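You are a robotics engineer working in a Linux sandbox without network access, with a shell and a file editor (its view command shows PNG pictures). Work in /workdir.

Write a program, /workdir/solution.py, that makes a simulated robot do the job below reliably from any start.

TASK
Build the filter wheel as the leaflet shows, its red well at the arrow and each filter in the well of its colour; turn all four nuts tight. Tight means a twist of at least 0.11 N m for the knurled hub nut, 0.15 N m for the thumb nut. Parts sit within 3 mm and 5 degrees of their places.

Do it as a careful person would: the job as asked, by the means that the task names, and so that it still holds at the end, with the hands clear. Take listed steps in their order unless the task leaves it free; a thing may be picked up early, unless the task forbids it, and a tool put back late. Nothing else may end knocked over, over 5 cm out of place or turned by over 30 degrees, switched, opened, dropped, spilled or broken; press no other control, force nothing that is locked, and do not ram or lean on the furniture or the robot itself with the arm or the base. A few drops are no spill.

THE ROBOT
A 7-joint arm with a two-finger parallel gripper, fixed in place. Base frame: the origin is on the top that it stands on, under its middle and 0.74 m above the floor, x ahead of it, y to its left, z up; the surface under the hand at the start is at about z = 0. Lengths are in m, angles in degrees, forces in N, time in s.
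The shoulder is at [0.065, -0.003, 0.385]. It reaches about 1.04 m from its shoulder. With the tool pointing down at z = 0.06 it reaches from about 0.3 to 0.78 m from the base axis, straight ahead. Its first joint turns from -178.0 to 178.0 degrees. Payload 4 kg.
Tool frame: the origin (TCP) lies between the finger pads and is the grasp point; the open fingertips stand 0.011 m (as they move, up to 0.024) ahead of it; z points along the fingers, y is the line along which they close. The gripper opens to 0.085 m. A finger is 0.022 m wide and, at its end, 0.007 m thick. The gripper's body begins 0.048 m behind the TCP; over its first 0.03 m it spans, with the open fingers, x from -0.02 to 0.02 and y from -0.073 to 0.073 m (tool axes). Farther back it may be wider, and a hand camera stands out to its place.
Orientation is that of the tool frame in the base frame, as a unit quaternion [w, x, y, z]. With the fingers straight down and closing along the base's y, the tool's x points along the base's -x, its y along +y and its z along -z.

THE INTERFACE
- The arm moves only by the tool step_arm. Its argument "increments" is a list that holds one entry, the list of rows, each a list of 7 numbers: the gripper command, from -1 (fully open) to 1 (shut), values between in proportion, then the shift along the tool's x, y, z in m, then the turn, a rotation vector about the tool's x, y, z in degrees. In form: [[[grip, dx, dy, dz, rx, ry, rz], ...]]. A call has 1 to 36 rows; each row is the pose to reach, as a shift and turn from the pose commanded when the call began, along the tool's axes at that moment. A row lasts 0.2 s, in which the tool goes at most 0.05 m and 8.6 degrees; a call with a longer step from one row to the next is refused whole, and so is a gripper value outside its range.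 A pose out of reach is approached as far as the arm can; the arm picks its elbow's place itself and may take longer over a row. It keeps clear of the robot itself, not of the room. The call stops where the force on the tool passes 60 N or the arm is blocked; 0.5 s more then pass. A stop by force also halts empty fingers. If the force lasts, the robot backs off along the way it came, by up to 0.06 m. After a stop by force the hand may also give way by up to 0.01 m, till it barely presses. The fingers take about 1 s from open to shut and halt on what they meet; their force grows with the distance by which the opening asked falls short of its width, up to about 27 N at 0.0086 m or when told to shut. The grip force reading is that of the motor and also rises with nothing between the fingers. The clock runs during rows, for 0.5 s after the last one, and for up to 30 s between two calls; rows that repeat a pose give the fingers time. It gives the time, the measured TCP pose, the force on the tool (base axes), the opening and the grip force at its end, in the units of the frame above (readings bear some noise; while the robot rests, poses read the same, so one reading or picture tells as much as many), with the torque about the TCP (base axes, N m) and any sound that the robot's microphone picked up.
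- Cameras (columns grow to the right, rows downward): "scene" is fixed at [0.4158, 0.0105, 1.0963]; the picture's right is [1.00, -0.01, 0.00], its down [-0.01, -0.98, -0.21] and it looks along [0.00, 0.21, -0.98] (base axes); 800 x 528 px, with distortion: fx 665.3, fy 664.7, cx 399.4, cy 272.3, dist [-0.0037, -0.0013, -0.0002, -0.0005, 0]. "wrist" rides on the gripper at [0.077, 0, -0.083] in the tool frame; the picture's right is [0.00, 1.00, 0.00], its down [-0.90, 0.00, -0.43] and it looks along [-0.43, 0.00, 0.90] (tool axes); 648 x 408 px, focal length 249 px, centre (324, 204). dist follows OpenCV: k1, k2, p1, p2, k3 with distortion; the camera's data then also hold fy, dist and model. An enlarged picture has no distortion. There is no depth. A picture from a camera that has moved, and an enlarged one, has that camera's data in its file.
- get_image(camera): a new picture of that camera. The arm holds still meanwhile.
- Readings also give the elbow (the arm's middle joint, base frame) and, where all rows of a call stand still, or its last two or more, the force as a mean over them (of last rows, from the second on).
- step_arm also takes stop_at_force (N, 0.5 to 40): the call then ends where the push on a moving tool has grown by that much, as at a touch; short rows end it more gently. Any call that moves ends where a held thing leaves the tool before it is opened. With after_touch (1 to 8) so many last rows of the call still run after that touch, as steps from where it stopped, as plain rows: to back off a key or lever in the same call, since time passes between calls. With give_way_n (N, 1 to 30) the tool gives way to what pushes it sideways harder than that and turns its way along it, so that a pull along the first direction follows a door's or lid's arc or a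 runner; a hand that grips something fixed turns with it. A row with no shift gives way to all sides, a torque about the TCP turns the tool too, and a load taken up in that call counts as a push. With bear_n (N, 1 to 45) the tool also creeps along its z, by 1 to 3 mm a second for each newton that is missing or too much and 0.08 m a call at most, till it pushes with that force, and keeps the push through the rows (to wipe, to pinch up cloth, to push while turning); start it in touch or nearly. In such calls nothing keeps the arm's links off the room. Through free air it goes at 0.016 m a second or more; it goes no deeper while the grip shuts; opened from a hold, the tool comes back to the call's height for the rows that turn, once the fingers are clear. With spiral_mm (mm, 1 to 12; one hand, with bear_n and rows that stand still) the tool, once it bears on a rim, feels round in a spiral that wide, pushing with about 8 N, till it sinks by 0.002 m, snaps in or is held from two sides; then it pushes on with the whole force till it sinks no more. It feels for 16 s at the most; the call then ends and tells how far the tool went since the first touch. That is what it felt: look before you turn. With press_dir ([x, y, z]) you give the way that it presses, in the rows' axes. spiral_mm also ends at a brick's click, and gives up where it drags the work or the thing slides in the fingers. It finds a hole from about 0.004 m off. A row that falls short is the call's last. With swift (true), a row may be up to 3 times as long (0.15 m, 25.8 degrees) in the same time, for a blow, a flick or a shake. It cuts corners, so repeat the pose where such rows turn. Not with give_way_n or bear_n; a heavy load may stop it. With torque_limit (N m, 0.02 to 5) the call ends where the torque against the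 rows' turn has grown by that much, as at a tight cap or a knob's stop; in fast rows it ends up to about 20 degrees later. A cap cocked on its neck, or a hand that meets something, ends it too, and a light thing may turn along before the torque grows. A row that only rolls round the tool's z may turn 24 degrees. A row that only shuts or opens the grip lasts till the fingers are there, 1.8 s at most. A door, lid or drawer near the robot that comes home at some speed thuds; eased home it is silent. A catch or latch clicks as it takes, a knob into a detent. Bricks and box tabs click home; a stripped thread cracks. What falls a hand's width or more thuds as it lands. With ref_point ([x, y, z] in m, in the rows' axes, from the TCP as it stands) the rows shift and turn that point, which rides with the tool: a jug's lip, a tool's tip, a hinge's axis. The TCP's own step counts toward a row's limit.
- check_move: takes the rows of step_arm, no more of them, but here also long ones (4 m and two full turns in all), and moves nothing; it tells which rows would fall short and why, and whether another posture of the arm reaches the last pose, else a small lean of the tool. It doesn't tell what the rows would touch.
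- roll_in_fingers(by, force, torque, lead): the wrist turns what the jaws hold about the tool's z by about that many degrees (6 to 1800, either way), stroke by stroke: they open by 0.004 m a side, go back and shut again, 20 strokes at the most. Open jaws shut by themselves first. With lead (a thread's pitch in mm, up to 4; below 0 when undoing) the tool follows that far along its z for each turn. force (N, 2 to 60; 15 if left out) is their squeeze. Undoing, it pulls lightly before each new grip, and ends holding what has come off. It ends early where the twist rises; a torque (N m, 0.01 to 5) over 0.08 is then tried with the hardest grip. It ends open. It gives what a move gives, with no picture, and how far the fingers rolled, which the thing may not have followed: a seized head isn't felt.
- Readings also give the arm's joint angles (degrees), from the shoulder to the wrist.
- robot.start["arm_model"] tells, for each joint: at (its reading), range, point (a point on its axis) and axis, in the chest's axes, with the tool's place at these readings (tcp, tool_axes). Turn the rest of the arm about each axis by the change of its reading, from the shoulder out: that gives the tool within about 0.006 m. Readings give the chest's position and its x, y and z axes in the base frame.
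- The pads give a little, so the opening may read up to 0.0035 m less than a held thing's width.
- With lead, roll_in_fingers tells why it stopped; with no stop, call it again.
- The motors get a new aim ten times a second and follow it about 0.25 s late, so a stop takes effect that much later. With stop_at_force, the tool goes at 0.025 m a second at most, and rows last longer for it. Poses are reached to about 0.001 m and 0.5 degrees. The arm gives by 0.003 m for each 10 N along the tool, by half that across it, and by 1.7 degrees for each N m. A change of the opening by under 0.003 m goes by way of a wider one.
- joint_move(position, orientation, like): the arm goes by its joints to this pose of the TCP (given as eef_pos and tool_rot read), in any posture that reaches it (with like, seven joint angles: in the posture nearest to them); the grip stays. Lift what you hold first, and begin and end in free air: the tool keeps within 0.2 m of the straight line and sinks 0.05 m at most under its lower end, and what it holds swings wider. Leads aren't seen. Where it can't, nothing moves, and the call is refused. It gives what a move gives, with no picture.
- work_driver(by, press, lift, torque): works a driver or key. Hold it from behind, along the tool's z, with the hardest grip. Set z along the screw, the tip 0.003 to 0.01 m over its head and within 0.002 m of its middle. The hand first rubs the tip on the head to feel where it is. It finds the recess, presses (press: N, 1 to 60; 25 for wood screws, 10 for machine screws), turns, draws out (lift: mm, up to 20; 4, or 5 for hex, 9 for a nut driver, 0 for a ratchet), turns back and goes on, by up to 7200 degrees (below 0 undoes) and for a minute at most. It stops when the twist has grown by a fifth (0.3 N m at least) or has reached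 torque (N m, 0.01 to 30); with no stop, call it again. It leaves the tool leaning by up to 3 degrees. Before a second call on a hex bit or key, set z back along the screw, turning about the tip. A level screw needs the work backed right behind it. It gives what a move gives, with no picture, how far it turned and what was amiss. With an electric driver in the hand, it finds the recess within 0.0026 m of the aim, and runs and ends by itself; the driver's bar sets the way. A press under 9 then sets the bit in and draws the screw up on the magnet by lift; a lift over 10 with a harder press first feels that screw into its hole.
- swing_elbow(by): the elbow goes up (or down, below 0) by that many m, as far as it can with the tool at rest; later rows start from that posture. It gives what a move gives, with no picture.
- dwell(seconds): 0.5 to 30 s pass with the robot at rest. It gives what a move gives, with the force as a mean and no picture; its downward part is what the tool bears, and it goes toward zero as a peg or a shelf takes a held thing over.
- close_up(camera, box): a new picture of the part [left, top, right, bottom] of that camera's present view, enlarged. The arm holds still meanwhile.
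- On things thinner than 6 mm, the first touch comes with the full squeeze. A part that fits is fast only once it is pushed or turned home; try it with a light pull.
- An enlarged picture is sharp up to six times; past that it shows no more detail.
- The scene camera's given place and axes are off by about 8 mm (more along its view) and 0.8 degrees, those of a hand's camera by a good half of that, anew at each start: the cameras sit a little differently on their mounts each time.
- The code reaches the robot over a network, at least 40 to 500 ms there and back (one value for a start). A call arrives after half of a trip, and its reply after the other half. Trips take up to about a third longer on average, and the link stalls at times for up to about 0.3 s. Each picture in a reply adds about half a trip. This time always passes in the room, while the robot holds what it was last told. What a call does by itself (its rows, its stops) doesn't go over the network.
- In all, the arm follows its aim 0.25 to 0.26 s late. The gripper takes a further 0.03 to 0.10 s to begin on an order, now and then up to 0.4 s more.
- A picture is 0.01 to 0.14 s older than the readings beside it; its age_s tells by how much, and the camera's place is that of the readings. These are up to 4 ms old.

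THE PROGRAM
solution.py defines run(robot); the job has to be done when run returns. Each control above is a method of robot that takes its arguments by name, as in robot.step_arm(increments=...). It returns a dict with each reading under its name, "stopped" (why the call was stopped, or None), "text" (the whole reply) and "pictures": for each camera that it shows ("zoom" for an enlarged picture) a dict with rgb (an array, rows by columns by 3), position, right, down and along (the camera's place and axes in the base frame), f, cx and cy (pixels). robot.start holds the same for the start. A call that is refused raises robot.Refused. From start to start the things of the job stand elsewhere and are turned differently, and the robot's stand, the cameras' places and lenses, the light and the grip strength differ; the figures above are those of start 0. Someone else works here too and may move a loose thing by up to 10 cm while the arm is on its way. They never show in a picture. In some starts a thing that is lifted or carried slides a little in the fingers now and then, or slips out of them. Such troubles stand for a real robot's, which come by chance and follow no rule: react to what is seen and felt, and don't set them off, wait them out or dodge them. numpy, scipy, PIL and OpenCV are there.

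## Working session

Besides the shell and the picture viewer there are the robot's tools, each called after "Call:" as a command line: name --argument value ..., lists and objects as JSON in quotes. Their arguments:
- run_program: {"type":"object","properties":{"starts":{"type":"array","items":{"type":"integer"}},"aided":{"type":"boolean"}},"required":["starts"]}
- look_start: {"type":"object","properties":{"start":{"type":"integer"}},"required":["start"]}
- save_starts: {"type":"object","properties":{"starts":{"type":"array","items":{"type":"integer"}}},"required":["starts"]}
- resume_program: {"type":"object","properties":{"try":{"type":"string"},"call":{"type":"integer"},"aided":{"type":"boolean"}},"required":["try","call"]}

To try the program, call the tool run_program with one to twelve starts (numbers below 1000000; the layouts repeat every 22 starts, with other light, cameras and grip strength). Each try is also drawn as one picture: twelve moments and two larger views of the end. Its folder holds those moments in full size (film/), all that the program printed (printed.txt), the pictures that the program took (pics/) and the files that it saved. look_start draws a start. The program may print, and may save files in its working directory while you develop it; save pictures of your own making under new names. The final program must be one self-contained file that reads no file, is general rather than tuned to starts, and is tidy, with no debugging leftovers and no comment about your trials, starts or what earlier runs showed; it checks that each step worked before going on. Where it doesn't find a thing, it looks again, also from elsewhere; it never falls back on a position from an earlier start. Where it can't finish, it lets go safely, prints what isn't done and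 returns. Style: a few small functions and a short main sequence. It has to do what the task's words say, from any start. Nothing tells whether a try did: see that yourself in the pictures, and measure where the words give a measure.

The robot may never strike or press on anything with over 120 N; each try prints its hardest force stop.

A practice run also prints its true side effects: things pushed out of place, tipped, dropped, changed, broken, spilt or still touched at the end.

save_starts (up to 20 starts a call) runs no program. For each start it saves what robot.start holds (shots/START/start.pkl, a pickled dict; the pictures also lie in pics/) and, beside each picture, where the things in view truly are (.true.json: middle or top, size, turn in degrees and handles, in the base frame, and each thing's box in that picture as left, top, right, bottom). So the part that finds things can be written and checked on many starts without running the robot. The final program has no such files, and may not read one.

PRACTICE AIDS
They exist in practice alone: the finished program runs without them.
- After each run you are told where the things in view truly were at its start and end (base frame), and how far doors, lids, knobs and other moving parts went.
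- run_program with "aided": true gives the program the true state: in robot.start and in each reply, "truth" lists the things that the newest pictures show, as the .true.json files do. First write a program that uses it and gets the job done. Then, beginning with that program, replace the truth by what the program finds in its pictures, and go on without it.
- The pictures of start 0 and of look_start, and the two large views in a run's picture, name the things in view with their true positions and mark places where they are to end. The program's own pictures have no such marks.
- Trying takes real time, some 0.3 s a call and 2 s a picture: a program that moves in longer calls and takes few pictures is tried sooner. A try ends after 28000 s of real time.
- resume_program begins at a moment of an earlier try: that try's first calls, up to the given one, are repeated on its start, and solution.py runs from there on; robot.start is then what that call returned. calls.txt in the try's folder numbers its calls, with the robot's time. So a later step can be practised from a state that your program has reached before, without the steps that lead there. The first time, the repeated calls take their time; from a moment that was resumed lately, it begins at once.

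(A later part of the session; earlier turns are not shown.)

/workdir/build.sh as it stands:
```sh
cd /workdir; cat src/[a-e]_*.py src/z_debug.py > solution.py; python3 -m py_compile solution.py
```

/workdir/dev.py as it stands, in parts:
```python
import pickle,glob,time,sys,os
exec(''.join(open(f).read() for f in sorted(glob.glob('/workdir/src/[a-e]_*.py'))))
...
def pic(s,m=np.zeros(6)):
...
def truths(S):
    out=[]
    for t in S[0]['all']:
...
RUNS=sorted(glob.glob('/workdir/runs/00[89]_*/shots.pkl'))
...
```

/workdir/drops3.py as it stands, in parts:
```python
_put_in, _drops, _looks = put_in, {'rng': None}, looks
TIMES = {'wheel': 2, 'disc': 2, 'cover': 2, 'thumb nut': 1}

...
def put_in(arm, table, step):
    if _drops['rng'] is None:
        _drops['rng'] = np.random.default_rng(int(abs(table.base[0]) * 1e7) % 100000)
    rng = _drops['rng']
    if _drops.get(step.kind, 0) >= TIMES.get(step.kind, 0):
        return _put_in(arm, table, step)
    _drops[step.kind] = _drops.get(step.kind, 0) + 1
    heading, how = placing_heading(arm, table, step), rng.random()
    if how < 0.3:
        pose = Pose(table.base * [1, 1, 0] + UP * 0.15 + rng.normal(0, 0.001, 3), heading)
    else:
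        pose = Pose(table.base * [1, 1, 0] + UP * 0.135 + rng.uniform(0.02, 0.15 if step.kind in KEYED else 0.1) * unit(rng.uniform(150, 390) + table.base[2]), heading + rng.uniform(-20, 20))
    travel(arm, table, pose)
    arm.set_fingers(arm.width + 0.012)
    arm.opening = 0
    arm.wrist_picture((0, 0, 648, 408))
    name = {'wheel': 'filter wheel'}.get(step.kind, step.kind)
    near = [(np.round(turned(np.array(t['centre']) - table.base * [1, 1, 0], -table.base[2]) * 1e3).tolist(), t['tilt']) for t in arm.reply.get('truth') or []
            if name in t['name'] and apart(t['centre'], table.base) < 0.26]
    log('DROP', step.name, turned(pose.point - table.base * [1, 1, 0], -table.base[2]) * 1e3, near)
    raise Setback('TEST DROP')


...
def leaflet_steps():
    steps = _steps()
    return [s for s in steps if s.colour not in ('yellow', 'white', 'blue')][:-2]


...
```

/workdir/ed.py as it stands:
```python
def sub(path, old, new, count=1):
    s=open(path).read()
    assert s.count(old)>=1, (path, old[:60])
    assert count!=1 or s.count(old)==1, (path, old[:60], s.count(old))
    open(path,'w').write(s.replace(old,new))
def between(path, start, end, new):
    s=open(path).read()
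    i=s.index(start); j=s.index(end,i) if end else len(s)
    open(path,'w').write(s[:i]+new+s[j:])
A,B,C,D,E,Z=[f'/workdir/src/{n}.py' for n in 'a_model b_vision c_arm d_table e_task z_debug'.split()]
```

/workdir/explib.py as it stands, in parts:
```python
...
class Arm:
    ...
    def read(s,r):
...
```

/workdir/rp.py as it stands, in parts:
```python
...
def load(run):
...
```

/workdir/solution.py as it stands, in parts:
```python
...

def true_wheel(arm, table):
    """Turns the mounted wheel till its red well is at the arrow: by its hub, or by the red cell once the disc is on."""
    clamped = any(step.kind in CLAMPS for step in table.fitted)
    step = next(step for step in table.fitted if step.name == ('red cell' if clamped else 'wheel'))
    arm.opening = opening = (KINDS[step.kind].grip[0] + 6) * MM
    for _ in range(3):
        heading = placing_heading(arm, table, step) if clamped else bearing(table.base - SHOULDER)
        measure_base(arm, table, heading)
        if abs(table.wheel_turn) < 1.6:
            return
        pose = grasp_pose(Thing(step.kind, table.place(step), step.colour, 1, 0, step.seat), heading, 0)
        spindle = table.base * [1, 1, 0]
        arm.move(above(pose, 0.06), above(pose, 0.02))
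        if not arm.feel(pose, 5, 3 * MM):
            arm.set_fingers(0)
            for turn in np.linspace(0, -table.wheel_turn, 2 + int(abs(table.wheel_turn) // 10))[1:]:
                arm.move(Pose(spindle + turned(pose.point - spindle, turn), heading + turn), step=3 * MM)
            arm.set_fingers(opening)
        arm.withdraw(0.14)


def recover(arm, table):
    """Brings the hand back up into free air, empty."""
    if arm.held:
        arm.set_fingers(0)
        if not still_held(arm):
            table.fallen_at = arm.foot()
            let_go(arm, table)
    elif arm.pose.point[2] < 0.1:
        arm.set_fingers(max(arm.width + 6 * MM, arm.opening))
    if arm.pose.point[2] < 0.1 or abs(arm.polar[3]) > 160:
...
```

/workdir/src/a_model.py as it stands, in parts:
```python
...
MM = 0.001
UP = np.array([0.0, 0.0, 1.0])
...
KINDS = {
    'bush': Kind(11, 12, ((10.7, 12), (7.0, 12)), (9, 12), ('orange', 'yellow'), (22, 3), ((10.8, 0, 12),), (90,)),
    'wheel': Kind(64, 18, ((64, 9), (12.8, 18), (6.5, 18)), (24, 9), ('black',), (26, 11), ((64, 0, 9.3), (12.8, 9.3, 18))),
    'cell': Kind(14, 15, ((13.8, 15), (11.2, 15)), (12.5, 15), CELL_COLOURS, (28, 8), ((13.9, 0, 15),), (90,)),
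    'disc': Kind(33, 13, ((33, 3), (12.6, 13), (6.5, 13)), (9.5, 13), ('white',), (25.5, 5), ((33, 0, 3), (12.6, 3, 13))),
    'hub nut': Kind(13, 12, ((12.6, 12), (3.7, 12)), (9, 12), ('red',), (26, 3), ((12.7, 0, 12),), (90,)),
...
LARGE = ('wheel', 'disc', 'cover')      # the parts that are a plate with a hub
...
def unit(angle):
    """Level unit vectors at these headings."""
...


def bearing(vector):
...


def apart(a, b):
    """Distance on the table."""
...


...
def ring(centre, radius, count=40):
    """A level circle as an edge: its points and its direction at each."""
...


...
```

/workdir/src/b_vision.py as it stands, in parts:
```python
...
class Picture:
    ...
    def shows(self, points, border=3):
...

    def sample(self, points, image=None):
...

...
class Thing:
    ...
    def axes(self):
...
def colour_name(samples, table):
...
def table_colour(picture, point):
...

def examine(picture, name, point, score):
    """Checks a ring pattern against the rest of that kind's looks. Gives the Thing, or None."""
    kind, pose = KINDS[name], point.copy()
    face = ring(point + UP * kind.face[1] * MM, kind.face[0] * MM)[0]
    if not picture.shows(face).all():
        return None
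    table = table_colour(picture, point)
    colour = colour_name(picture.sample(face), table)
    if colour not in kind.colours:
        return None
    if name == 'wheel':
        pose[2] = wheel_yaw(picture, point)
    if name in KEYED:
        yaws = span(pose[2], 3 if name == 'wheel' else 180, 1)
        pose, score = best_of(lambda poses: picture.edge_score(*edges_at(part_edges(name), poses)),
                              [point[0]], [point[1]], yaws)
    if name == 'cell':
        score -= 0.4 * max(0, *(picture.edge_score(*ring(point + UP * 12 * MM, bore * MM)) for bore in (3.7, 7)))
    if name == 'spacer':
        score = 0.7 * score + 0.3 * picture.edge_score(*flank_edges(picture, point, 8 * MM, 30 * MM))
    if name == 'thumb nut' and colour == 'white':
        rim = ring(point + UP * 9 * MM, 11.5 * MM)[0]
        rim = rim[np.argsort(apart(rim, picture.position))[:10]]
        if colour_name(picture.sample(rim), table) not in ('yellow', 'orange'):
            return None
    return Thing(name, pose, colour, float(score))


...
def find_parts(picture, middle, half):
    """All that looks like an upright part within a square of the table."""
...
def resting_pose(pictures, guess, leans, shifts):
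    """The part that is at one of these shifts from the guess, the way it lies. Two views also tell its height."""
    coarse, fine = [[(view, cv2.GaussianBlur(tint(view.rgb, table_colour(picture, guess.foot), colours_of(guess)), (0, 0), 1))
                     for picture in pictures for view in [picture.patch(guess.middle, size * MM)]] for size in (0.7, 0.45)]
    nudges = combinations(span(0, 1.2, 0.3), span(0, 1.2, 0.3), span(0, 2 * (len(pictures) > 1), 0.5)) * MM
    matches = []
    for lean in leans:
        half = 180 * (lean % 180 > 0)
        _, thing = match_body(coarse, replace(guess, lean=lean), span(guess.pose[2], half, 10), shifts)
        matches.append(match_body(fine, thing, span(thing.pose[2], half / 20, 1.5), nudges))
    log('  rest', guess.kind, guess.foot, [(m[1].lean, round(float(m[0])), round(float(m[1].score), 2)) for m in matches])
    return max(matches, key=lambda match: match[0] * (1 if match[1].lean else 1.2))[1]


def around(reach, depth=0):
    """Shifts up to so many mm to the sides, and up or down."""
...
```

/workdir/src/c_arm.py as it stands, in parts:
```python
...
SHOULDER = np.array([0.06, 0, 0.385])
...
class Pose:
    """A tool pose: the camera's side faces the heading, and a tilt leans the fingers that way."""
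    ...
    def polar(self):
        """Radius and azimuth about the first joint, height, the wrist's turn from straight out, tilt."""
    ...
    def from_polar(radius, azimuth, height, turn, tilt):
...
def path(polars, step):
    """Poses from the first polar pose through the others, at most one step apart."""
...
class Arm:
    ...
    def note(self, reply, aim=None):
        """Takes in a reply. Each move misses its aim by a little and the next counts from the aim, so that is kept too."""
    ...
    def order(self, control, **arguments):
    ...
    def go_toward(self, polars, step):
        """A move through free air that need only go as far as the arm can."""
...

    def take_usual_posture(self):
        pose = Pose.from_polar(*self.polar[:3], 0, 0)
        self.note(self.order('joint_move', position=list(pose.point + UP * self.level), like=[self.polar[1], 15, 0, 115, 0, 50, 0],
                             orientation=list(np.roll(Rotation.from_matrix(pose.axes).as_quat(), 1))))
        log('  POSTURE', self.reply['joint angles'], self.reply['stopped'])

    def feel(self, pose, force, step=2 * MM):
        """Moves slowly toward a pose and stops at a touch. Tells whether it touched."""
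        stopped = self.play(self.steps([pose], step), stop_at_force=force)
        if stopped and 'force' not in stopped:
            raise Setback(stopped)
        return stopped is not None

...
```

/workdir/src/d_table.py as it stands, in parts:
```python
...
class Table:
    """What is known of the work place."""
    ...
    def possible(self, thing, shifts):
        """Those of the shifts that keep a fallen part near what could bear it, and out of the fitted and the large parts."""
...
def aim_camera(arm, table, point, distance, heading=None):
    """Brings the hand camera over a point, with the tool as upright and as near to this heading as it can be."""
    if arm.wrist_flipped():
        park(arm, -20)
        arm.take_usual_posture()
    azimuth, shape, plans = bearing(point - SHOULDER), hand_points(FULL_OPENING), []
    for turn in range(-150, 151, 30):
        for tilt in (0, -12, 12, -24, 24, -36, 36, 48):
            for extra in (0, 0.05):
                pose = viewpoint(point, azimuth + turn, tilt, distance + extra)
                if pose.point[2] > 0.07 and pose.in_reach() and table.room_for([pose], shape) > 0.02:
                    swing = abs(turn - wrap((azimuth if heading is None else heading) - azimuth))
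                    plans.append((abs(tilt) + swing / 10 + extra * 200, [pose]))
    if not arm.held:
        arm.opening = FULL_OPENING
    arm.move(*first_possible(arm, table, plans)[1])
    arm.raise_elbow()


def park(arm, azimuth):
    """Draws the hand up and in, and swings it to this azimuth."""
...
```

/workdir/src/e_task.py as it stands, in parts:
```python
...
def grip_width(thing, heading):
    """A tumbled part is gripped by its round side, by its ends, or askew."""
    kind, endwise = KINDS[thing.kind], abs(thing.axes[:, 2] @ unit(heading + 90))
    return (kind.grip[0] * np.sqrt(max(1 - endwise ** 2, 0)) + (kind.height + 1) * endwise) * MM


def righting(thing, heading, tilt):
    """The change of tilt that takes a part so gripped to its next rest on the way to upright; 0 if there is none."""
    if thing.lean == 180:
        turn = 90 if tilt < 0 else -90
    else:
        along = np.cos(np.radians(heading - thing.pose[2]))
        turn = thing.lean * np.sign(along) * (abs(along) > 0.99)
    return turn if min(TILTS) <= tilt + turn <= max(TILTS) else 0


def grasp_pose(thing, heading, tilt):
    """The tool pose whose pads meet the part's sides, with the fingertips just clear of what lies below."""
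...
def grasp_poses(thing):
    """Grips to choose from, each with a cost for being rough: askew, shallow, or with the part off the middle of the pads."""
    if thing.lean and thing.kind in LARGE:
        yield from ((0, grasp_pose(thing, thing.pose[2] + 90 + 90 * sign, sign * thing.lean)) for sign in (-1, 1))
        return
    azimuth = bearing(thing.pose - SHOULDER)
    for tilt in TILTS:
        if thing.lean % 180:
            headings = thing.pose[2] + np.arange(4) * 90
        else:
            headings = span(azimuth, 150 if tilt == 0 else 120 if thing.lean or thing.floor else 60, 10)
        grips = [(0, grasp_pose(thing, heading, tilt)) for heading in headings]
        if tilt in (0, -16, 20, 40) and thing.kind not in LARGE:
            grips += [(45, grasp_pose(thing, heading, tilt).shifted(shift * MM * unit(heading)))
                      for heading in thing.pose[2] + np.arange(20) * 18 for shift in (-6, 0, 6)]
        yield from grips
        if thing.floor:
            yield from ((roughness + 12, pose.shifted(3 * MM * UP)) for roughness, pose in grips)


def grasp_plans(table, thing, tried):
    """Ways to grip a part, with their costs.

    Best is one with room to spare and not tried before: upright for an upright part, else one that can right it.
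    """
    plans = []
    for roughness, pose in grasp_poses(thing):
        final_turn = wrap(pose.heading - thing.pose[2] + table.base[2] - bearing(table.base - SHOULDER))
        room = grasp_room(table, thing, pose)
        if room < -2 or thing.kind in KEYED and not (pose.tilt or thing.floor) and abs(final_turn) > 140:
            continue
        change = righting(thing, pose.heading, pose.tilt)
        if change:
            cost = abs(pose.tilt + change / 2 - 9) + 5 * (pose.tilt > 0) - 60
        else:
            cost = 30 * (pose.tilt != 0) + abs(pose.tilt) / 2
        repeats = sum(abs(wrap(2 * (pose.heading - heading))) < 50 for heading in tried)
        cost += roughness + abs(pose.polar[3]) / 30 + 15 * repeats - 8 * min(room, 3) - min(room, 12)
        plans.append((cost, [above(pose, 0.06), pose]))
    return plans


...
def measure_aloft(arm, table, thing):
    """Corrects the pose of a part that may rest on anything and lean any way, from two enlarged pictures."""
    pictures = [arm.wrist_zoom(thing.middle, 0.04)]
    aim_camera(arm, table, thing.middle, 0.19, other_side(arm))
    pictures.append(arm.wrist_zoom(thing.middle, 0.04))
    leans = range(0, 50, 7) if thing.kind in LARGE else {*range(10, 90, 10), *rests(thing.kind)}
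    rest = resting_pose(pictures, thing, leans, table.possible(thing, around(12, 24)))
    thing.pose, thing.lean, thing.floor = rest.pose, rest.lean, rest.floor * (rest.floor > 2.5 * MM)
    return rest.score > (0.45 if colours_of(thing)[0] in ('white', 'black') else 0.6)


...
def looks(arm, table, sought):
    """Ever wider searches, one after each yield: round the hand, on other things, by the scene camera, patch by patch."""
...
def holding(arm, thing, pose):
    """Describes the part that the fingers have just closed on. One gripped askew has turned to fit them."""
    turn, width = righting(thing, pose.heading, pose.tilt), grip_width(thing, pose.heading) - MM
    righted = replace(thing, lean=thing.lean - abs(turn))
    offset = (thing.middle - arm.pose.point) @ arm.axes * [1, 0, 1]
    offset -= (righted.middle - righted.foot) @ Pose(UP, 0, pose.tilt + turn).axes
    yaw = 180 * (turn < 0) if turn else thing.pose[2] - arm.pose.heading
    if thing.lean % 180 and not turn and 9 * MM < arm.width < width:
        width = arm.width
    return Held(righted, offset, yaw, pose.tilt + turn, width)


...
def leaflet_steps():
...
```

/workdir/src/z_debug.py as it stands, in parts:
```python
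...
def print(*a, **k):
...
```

```bash
cd /workdir; cat > p4.py <<'E'
from ed import *
sub(A,"(9.5, 13), ('white',), (25.5, 5)","(20, 3), ('white',), (25.5, 5)")
sub(A,"(6.5, 18)), (24, 9),","(6.5, 18)), (21, 9),")
sub(B,"""    return max(matches, key=lambda match: match[0] * (1 if match[1].lean else 1.2))[1]
""","""    _, best = max(matches, key=lambda match: match[0] * (1 if match[1].lean else 1.2))
    return best if best.kind not in LARGE or face_colour(pictures[0], best) in KINDS[best.kind].colours else replace(best, score=0)
""")
sub(B,'''def examine(picture, name, point, score):
    """Checks a ring pattern against the rest of that kind's looks. Gives the Thing, or None."""
    kind, pose = KINDS[name], point.copy()
    face = ring(point + UP * kind.face[1] * MM, kind.face[0] * MM)[0]
    if not picture.shows(face).all():
        return None
    table = table_colour(picture, point)
    colour = colour_name(picture.sample(face), table)
''','''def face_colour(picture, thing):
    """The colour of an upright part or a leaning large one; None if the picture doesn't show it all round."""
    radius, height = np.array(KINDS[thing.kind].face) * MM
    face = ring(thing.foot - thing.middle + UP * height, radius)[0] @ thing.axes.T + thing.middle
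    return colour_name(picture.sample(face), table_colour(picture, thing.foot)) if picture.shows(face).all() else None


def examine(picture, name, point, score):
    """Checks a ring pattern against the rest of that kind's looks. Gives the Thing, or None."""
    kind, pose = KINDS[name], point.copy()
    colour = face_colour(picture, Thing(name, point, None, score))
''')
sub(B,"colour_name(picture.sample(rim), table) not in","colour_name(picture.sample(rim), table_colour(picture, point)) not in")
sub(E,"""    kind, endwise = KINDS[thing.kind], abs(thing.axes[:, 2] @ unit(heading + 90))
""","""    kind, endwise = KINDS[thing.kind], abs(thing.axes[:, 2] @ unit(heading + 90)) * (thing.kind not in LARGE)
""")
sub(E,"""    if thing.lean == 180:
        turn = 90 if tilt < 0 else -90
    else:
""","""    if thing.kind in LARGE:
        turn = -tilt * (thing.lean > 0)
    elif thing.lean == 180:
        turn = 90 if tilt < 0 else -90
    else:
""")
between(E,"    if thing.lean and thing.kind in LARGE:\n        yield","    azimuth = bearing(thing.pose - SHOULDER)\n    for tilt","""    if thing.lean and thing.kind in LARGE:
        for turn in range(0, 360, 20):
            along, across, _ = thing.lean * unit(turn)
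            if abs(across) < 16:
                yield 4 * abs(across), grasp_pose(thing, thing.pose[2] + turn, -along)
        return
""")
sub(E,"        if change:\n            cost =","        if change and thing.kind not in LARGE:\n            cost =")
sub(E,"righted = replace(thing, lean=thing.lean - abs(turn))","righted = replace(thing, lean=0 if thing.kind in LARGE else thing.lean - abs(turn))")
sub(E,"yaw = 180 * (turn < 0) if turn else","yaw = 180 * (turn < 0) if turn else")
sub(E,"leans = range(0, 50, 7) if thing.kind in LARGE","leans = (0, 12, 19, 26, 33, 40, 47) if thing.kind in LARGE")
between(C,"    def take_usual_posture(self):","    def feel(self","""    def take_usual_posture(self):
        \"\"\"From a parked pose: stretches the wrist, where the two postures are close, and changes over.\"\"\"
        log('  POSTURE', self.reply['joint angles'])
        pose = Pose.from_polar(0.56, self.polar[1], 0.37, 0, 40)
        self.go_toward([pose.polar], 0.04)
        log('  POSTURE', self.reply['joint angles'])
        self.note(self.order('joint_move', position=list(pose.point), like=[pose.heading, 15, 0, 110, 0, 15, 0],
                             orientation=list(np.roll(Rotation.from_matrix(pose.axes).as_quat(), 1))))
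        log('  POSTURE', self.reply['joint angles'], self.reply['stopped'])

""")
sub(D,"""        arm.take_usual_posture()
""","""        arm.take_usual_posture()
        park(arm, -20)
""")
E
python3 p4.py; sh build.sh; cat > u4.py <<'E'
exec(open('rp.py').read())
log=lambda *a:None
import collections
# regression of the upright finder for the large parts, over the stored shots
res=collections.defaultdict(list)
for f in RUNS[:22]:
    S=pickle.load(open(f,'rb')); tr=truths(S)
    for s in S:
        if s['tag'] not in ('tile',): continue
        p=pic(s)
        for k,pose in tr:
            if k in ('disc','wheel'):
                pt=pose*[1,1,0]
                if p.shows(ring(pt,0.08)[0]).all():
                    th=[t for t in find_parts(p,pt,0.08) if t.kind==k and apart(t.pose,pt)<0.04]
                    if th:
                        t=max(th,key=lambda t:t.score); r,h=np.array(KINDS[k].face)*MM
                        v=np.median(p.sample(ring(t.foot+UP*h,r)[0]),0)/table_colour(p,t.foot)
                        res[k].append((round(t.score,2),round(float(v.max()),2)))
                    else: res[k].append((0,f.split('/')[-2]))
for k in res: print(k,res[k])
P=load('023_start236'); T=Table(); T.base=P.base; T.fitted=leaflet_steps()[:2]
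for xy in ([0.464,0.294,0],[0.429,0.198,0]):
    g=Thing('disc',np.array(xy),None,0,90,0.035)
    print(resting_pose([P(98),P(99)],g,(0,20,40),T.possible(g,around(24,36))))
E
python3 u4.py; sed -n 18,30p runs/023_start236/calls.txt
```

```text
disc [(0.71, 0.76), (0.6, 0.85), (0, '008_start46'), (0.8, 0.92), (0.71, 0.85), (0, '009_start49'), (0.55, 0.74), (0, '009_start51'), (0.65, 0.88), (0, '009_start55'), (0.64, 0.9), (0.67, 0.62), (0, '009_start62'), (0.69, 0.97), (0.78, 0.9)]
wheel [(0.59, 0.09), (0.8, 0.15), (0, '009_start49'), (0.57, 0.13), (0.81, 0.14), (0.86, 0.13), (0.89, 0.17), (0.89, 0.13)]
Thing(kind='disc', pose=array([  0.4644,   0.2947, -36.    ]), colour=None, score=0, lean=20, floor=np.float64(0.045000000000000005))
Thing(kind='disc', pose=array([  0.43  ,   0.1994, -92.5   ]), colour=None, score=np.float32(0.50200295), lean=40, floor=np.float64(0.016000000000000004))
18 45.0 s close_up
19 48.2 s step_arm
20 48.3 s close_up
21 52.5 s step_arm
22 52.6 s close_up
23 55.2 s step_arm
24 55.4 s close_up
25 67.0 s step_arm
26 68.6 s step_arm
27 82.0 s joint_move
28 82.7 s check_move
29 83.9 s step_arm
30 84.0 s close_up
```

```bash
cd /workdir; sed "s#exec(open('rp.py').read())#exec(open('dev.py').read().replace('/workdir/src/','/workdir/old/src_run022/'))#; /^P=load/,\$d" u4.py > u5.py; python3 u5.py; cat > u6.py <<'E'
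exec(open('rp.py').read())
log=lambda *a:None
import collections
out=[]
for d in sorted(glob.glob('runs/01[67]_*')+glob.glob('runs/02[0-3]_*')):
    if not os.path.exists(d+'/log.txt'): continue
    L=[l for l in open(d+'/log.txt') if 'located disc' in l and 'floor 0.0 ' in l+' ' or 'located disc' in l and 'floor' not in l]
    if not L: continue
    try: P=load(os.path.basename(d))
    except Exception as e: continue
    l=L[0]; i=int(re.match(r'\[\d+/(\d+)',l).group(1)); xy=np.array([float(x) for x in re.findall(r'\[([^\]]*)\]',l)[2].split()])*[1e-3,1e-3,0]
    row=[]
    for j in (i-1,i):
        p=P(j); v=np.median(p.sample(ring(xy+UP*3e-3,0.02)[0]),0)/table_colour(p,xy); w=np.median(p.sample(ring(xy+UP*13e-3,0.0095)[0]),0)/table_colour(p,xy)
        row+=[round(float(v.max()),2),round(float(1-v.min()/v.max()),2),round(float(w.max()),2)]
    out.append(row)
out=np.array(out); print(len(out)); print(out.min(0),np.median(out,0),out.max(0))
E
python3 u6.py
```

```text
disc [(0.71, 0.89), (0.6, 0.98), (0, '008_start46'), (0.8, 1.06), (0.71, 1.01), (0, '009_start49'), (0.55, 0.86), (0, '009_start51'), (0.65, 1.04), (0, '009_start55'), (0.64, 0.96), (0.67, 0.67), (0, '009_start62'), (0.69, 1.08), (0.78, 1.07)]
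wheel [(0.57, 0.11), (0.83, 0.16), (0, '009_start49'), (0.62, 0.14), (0.85, 0.15), (0.89, 0.14), (0.92, 0.17), (0.93, 0.12)]
24
[0.64 0.01 0.53 0.72 0.   0.54] [0.975 0.03  0.96  0.94  0.015 0.87 ] [1.31 0.04 1.31 1.04 0.04 1.22]
```

```bash
cd /workdir; python3 - <<'E'
s=open('drops3.py').read()
s=s.replace("TIMES = {'wheel': 2, 'disc': 2, 'cover': 2, 'thumb nut': 1}","TIMES = {'cover': 3, 'thumb nut': 3}").replace("k >= 2","k >= 4")
s=s.replace("return [s for s in steps if s.colour not in ('yellow', 'white', 'blue')][:-2]","return [s for s in steps if s.kind in ('spacer', 'cover', 'thumb nut')][:-2]")
s=s.replace("if how < 0.3:","if how < 0.25:")
s+='''

def true_wheel(arm, table):
    pass


def wheel_turn(picture, base):
    return 0.0


_get_bearings = get_bearings


def get_bearings(arm, table):
    _get_bearings(arm, table)
    log('joints after calibration', arm.reply['joint angles'])
    park(arm, -20)
    pose = Pose.from_polar(0.56, -20, 0.37, 60, 40)
    arm.go_toward([pose.polar], 0.04)
    log('joints', arm.reply['joint angles'])
    pose = Pose.from_polar(0.56, -20, 0.37, 20, 40)
    try:
        arm.note(arm.order('joint_move', position=list(pose.point), like=[-20, 15, 0, 110, 165, -15, -150],
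                           orientation=list(np.roll(Rotation.from_matrix(pose.axes).as_quat(), 1))))
        log('flipped', arm.reply['joint angles'])
        arm.go_toward([[0.45, 10, 0.2, 70, 0]], 0.04)
        log('flipped', arm.reply['joint angles'])
    except Setback as trouble:
        log('no flip', trouble)
'''
open('drops4.py','w').write(s)
E
sh build.sh; cat drops4.py >> solution.py; python3 -m py_compile solution.py
```

```text
(no output)
```

Call:
run_program --starts '[239,240,241,242]' --aided true

```text
start 239: the program ran to its end; ended at 566 s after 272 calls; force stops 0; side effects: none; picture: runs/024_start239/film.png
truly, at the start (base frame, m): wheel base middle [0.387, 0.316, 0.035], turned 0.0 degrees; bronze bush middle [0.072, 0.447, 0.006], turned 135.0 degrees; filter wheel middle [0.178, 0.298, 0.009], turned 21.0 degrees; filter cell middle [0.635, 0.156, 0.008], turned 129.0 degrees; filter cell middle [0.672, 0.069, 0.008], turned -59.0 degrees; filter cell middle [0.474, 0.118, 0.008], turned 113.0 degrees; filter cell middle [0.898, 0.397, 0.008], turned -110.0 degrees; filter cell middle [0.747, 0.11, 0.008], turned -90.0 degrees; filter cell middle [0.644, 0.243, 0.008], turned -5.0 degrees; clamp disc middle [-0.018, 0.393, 0.007], turned 92.0 degrees; spacer sleeve middle [0.464, 0.455, 0.019], turned -145.0 degrees; spacer sleeve middle [0.345, 0.167, 0.019], turned -131.0 degrees; spacer sleeve middle [0.239, 0.44, 0.019], turned -10.0 degrees; wheel cover middle [0.633, 0.378, 0.009], turned 2.0 degrees; knurled hub nut middle [0.189, 0.468, 0.006], turned -176.0 degrees; thumb nut middle [0.855, 0.202, 0.007], turned -86.0 degrees
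truly, at the end (base frame, m): wheel base middle [0.388, 0.316, 0.035], turned 0.0 degrees; bronze bush middle [0.072, 0.447, 0.006], turned 135.0 degrees; filter wheel middle [0.178, 0.298, 0.009], turned 21.0 degrees; filter cell middle [0.635, 0.156, 0.008], turned 129.0 degrees; filter cell middle [0.672, 0.069, 0.008], turned -59.0 degrees; filter cell middle [0.475, 0.119, 0.008], turned 113.0 degrees; filter cell middle [0.898, 0.397, 0.008], turned -110.0 degrees; filter cell middle [0.747, 0.11, 0.008], turned -90.0 degrees; filter cell middle [0.644, 0.243, 0.008], turned -5.0 degrees; clamp disc middle [-0.018, 0.393, 0.007], turned 92.0 degrees; spacer sleeve middle [0.387, 0.393, 0.035], turned -112.0 degrees; spacer sleeve middle [0.463, 0.26, 0.035], turned 167.0 degrees; spacer sleeve middle [0.313, 0.259, 0.035], turned -29.0 degrees; wheel cover middle [0.416, 0.061, 0.018], turned 8.0 degrees; knurled hub nut middle [0.189, 0.468, 0.006], turned -176.0 degrees; thumb nut middle [0.855, 0.202, 0.007], turned -86.0 degrees
cover: TEST DROP 243.9 [0.451 0.304 0.136] 0.0547
cover: the fingers met something 359.0 [0.415 0.052 0.037] 0.0522
cover: it is no longer where it was seen 377.4 [0.417 0.053 0.052] 0.0526
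cover: it is no longer where it was seen 398.8 [0.417 0.053 0.051] 0.0523
cover: it is no longer where it was seen 416.1 [0.416 0.047 0.051] 0.0523
cover: it is no longer where it was seen 432.9 [0.415 0.054 0.051] 0.0527
cover: it is no longer where it was seen 454.3 [0.417 0.053 0.051] 0.0526
cover: it is no longer where it was seen 475.5 [0.417 0.054 0.05 ] 0.0523
cover: it is no longer where it was seen 492.9 [0.416 0.047 0.051] 0.0522
cover: it is no longer where it was seen 510.4 [0.415 0.053 0.05 ] 0.0525
cover: it is no longer where it was seen 532.0 [0.417 0.053 0.05 ] 0.0521
cover: it is no longer where it was seen 553.9 [0.418 0.052 0.051] 0.0524
Stopped at the cover: it failed again and again. Not done: cover, thumb nut

start 240: the program ran to its end; ended at 627 s after 253 calls; force stops 0; side effects: none; picture: runs/024_start240/film.png
truly, at the start (base frame, m): wheel base middle [0.45, 0.291, 0.035], turned 0.0 degrees; bronze bush middle [0.653, 0.161, 0.006], turned 94.0 degrees; filter cell middle [0.523, 0.122, 0.008], turned -86.0 degrees; filter cell middle [0.457, 0.423, 0.008], turned 172.0 degrees; filter cell middle [0.433, 0.137, 0.008], turned 102.0 degrees; filter cell middle [0.93, 0.38, 0.008], turned 100.0 degrees; filter cell middle [0.633, 0.226, 0.008], turned 124.0 degrees; filter cell middle [0.51, 0.448, 0.008], turned -14.0 degrees; clamp disc middle [0.066, 0.397, 0.007], turned 84.0 degrees; spacer sleeve middle [0.323, 0.469, 0.019], turned 128.0 degrees; spacer sleeve middle [0.245, 0.163, 0.019], turned 59.0 degrees; wheel cover middle [0.655, 0.406, 0.009], turned 3.0 degrees; knurled hub nut middle [0.391, 0.437, 0.006], turned 118.0 degrees; thumb nut middle [0.791, 0.378, 0.007], turned -7.0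 degrees; thumb nut middle [0.783, 0.17, 0.007], turned -80.0 degrees; thumb nut middle [0.774, 0.111, 0.007], turned -140.0 degrees
truly, at the end (base frame, m): wheel base middle [0.45, 0.291, 0.035], turned 0.0 degrees; bronze bush middle [0.653, 0.161, 0.006], turned 94.0 degrees; filter wheel middle [0.239, 0.348, 0.009], turned -152.0 degrees; filter cell middle [0.523, 0.122, 0.008], turned -86.0 degrees; filter cell middle [0.457, 0.423, 0.008], turned 172.0 degrees; filter cell middle [0.433, 0.137, 0.008], turned 102.0 degrees; filter cell middle [0.93, 0.38, 0.008], turned 100.0 degrees; filter cell middle [0.633, 0.226, 0.008], turned 124.0 degrees; filter cell middle [0.51, 0.448, 0.008], turned -14.0 degrees; clamp disc middle [0.066, 0.397, 0.007], turned 84.0 degrees; spacer sleeve middle [0.375, 0.234, 0.035], turned 17.0 degrees; spacer sleeve middle [0.525, 0.235, 0.035], turned 31.0 degrees; spacer sleeve middle [0.45, 0.368, 0.035], turned 111.0 degrees; wheel cover middle [0.292, 0.223, 0.043], turned 16.0 degrees; knurled hub nut middle [0.391, 0.437, 0.006], turned 118.0 degrees; thumb nut middle [0.791, 0.378, 0.007], turned -7.0 degrees
cover: TEST DROP 284.1 [0.354 0.209 0.136] 0.053
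cover: the arm finds no way to get there 348.9 [0.327 0.203 0.149] 0.0854
cover: the arm finds no way to get there 373.2 [0.307 0.244 0.148] 0.0854
cover: the arm finds no way to get there 396.1 [0.306 0.244 0.148] 0.0854
cover: the arm finds no way to get there 418.7 [0.306 0.243 0.147] 0.0854
cover: the arm finds no way to get there 441.5 [0.307 0.243 0.149] 0.0854
cover: the arm finds no way to get there 464.7 [0.306 0.243 0.148] 0.0854
cover: the arm finds no way to get there 491.1 [0.328 0.22  0.15 ] 0.0854
cover: the arm finds no way to get there 515.8 [0.329 0.202 0.149] 0.0854
cover: the fingers met something 563.6 [0.295 0.212 0.074] 0.052
cover: the arm finds no way to get there 585.6 [0.289 0.245 0.148] 0.0853
cover: the arm finds no way to get there 606.5 [0.304 0.242 0.148] 0.0853
Stopped at the cover: it failed again and again. Not done: cover, thumb nut

start 241: the program ran to its end; ended at 933 s after 505 calls; force stops 0; side effects: none; picture: runs/024_start241/film.png
truly, at the start (base frame, m): wheel base middle [0.45, 0.241, 0.035], turned 0.0 degrees; bronze bush middle [0.275, 0.086, 0.006], turned -144.0 degrees; filter wheel middle [0.224, 0.254, 0.009], turned 3.0 degrees; filter cell middle [0.601, 0.184, 0.008], turned 73.0 degrees; filter cell middle [0.898, 0.173, 0.008], turned 176.0 degrees; filter cell middle [0.513, 0.394, 0.008], turned 177.0 degrees; filter cell middle [0.65, 0.155, 0.008], turned -89.0 degrees; filter cell middle [0.681, 0.018, 0.008], turned 113.0 degrees; clamp disc middle [0.057, 0.328, 0.007], turned -110.0 degrees; spacer sleeve middle [0.27, 0.382, 0.019], turned -127.0 degrees; spacer sleeve middle [0.319, 0.421, 0.019], turned 166.0 degrees; spacer sleeve middle [0.178, 0.394, 0.019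], turned -123.0 degrees; wheel cover middle [0.675, 0.361, 0.009], turned 0.0 degrees; knurled hub nut middle [0.349, 0.085, 0.006], turned 55.0 degrees; thumb nut middle [0.898, 0.084, 0.007], turned -159.0 degrees; thumb nut middle [0.603, 0.13, 0.007], turned -76.0 degrees
truly, at the end (base frame, m): wheel base middle [0.45, 0.241, 0.035], turned 0.0 degrees; bronze bush middle [0.275, 0.086, 0.006], turned -144.0 degrees; filter wheel middle [0.224, 0.254, 0.009], turned 3.0 degrees; filter cell middle [0.601, 0.184, 0.008], turned 73.0 degrees; filter cell middle [0.898, 0.173, 0.008], turned 176.0 degrees; filter cell middle [0.573, 0.433, 0.008], turned 179.0 degrees; filter cell middle [0.65, 0.155, 0.008], turned -89.0 degrees; filter cell middle [0.681, 0.018, 0.008], turned 113.0 degrees; filter cell middle [0.261, 0.15, 0.008], turned 56.0 degrees; clamp disc middle [0.057, 0.328, 0.007], turned -110.0 degrees; spacer sleeve middle [0.375, 0.184, 0.035], turned 128.0 degrees; spacer sleeve middle [0.526, 0.185, 0.035], turned -148.0 degrees; spacer sleeve middle [0.45, 0.317, 0.035], turned -113.0 degrees; wheel cover middle [0.451, 0.25, 0.062], turned 0.0 degrees; knurled hub nut middle [0.349, 0.086, 0.006], turned 56.0 degrees; thumb nut middle [0.42, 0.191, 0.065], turned -130.0 degrees
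cover: TEST DROP 237.7 [0.424 0.197 0.137] 0.0527
cover: TEST DROP 320.1 [0.48  0.244 0.136] 0.0533
cover: TEST DROP 444.3 [0.577 0.276 0.136] 0.053
thumb nut: TEST DROP 558.9 [0.481 0.212 0.135] 0.0348
thumb nut: TEST DROP 616.0 [0.418 0.194 0.135] 0.0322
thumb nut: TEST DROP 671.6 [0.516 0.171 0.135] 0.0338
thumb nut: it slid in the fingers 718.8 [0.449 0.316 0.117] 0.0213
thumb nut: it does not go in 769.1 [0.45  0.317 0.141] 0.0213
thumb nut: it is no longer where it was seen 793.6 [0.572 0.365 0.047] 0.0333
thumb nut: it is no longer where it was seen 811.5 [0.574 0.365 0.048] 0.033
thumb nut: it slid in the fingers 839.0 [0.448 0.318 0.115] 0.021
thumb nut: the fingers missed it 866.6 [0.574 0.365 0.028] 0.0214
thumb nut: it is no longer where it was seen 884.7 [0.574 0.363 0.047] 0.0332
thumb nut: it is no longer where it was seen 904.0 [0.575 0.365 0.048] 0.0329
thumb nut: it is no longer where it was seen 923.0 [0.572 0.365 0.048] 0.0331
Stopped at the thumb nut: it failed again and again. Not done: thumb nut

start 242: the program ran to its end; ended at 1317 s after 441 calls; force stops 0; side effects: none; picture: runs/024_start242/film.png
truly, at the start (base frame, m): wheel base middle [0.351, 0.292, 0.035], turned 0.0 degrees; bronze bush middle [0.396, 0.098, 0.006], turned 77.0 degrees; filter wheel middle [0.125, 0.329, 0.009], turned 4.0 degrees; filter cell middle [0.489, 0.107, 0.008], turned 105.0 degrees; filter cell middle [0.552, 0.216, 0.008], turned -50.0 degrees; filter cell middle [0.744, 0.238, 0.008], turned 36.0 degrees; filter cell middle [0.716, 0.291, 0.008], turned -67.0 degrees; filter cell middle [0.424, 0.148, 0.008], turned 88.0 degrees; filter cell middle [0.496, 0.182, 0.008], turned 69.0 degrees; clamp disc middle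 [-0.009, 0.285, 0.007], turned -31.0 degrees; spacer sleeve middle [0.165, 0.235, 0.019], turned -149.0 degrees; wheel cover middle [0.558, 0.407, 0.009], turned -4.0 degrees; knurled hub nut middle [0.318, 0.461, 0.006], turned -104.0 degrees; thumb nut middle [0.518, 0.279, 0.007], turned 18.0 degrees; thumb nut middle [0.835, 0.405, 0.007], turned 88.0 degrees; thumb nut middle [0.734, 0.441, 0.007], turned 106.0 degrees
truly, at the end (base frame, m): wheel base middle [0.351, 0.292, 0.035], turned 0.0 degrees; bronze bush middle [0.396, 0.098, 0.006], turned 77.0 degrees; filter wheel middle [0.124, 0.33, 0.009], turned 5.0 degrees; filter cell middle [0.489, 0.107, 0.008], turned 105.0 degrees; filter cell middle [0.552, 0.216, 0.008], turned -50.0 degrees; filter cell middle [0.744, 0.238, 0.008], turned 36.0 degrees; filter cell middle [0.716, 0.291, 0.008], turned -67.0 degrees; filter cell middle [0.424, 0.148, 0.008], turned 88.0 degrees; filter cell middle [0.496, 0.182, 0.008], turned 69.0 degrees; clamp disc middle [-0.009, 0.285, 0.007], turned -31.0 degrees; spacer sleeve middle [0.425, 0.235, 0.035], turned 75.0 degrees; spacer sleeve middle [0.351, 0.369, 0.034], turned -113.0 degrees; spacer sleeve middle [0.275, 0.235, 0.035], turned 60.0 degrees; wheel cover middle [0.351, 0.302, 0.062], turned -1.0 degrees; knurled hub nut middle [0.318, 0.461, 0.006], turned -104.0 degrees; thumb nut middle [0.27, 0.296, 0.064], turned 38.0 degrees
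cover: TEST DROP 299.3 [0.357 0.242 0.136] 0.0528
cover: TEST DROP 446.5 [0.258 0.258 0.132] 0.0544
cover: TEST DROP 629.8 [0.25  0.316 0.137] 0.0542
thumb nut: TEST DROP 774.0 [0.27  0.296 0.136] 0.0334
thumb nut: TEST DROP 852.0 [0.321 0.27  0.134] 0.0327
thumb nut: a move ended short (stopped in row 9: the held thing left the tool; the commanded pose is now the measured one) 891.2 [0.58  0.339 0.046] 0.0
thumb nut: TEST DROP 925.4 [0.396 0.292 0.134] 0.0338
The filter wheel is built.
```

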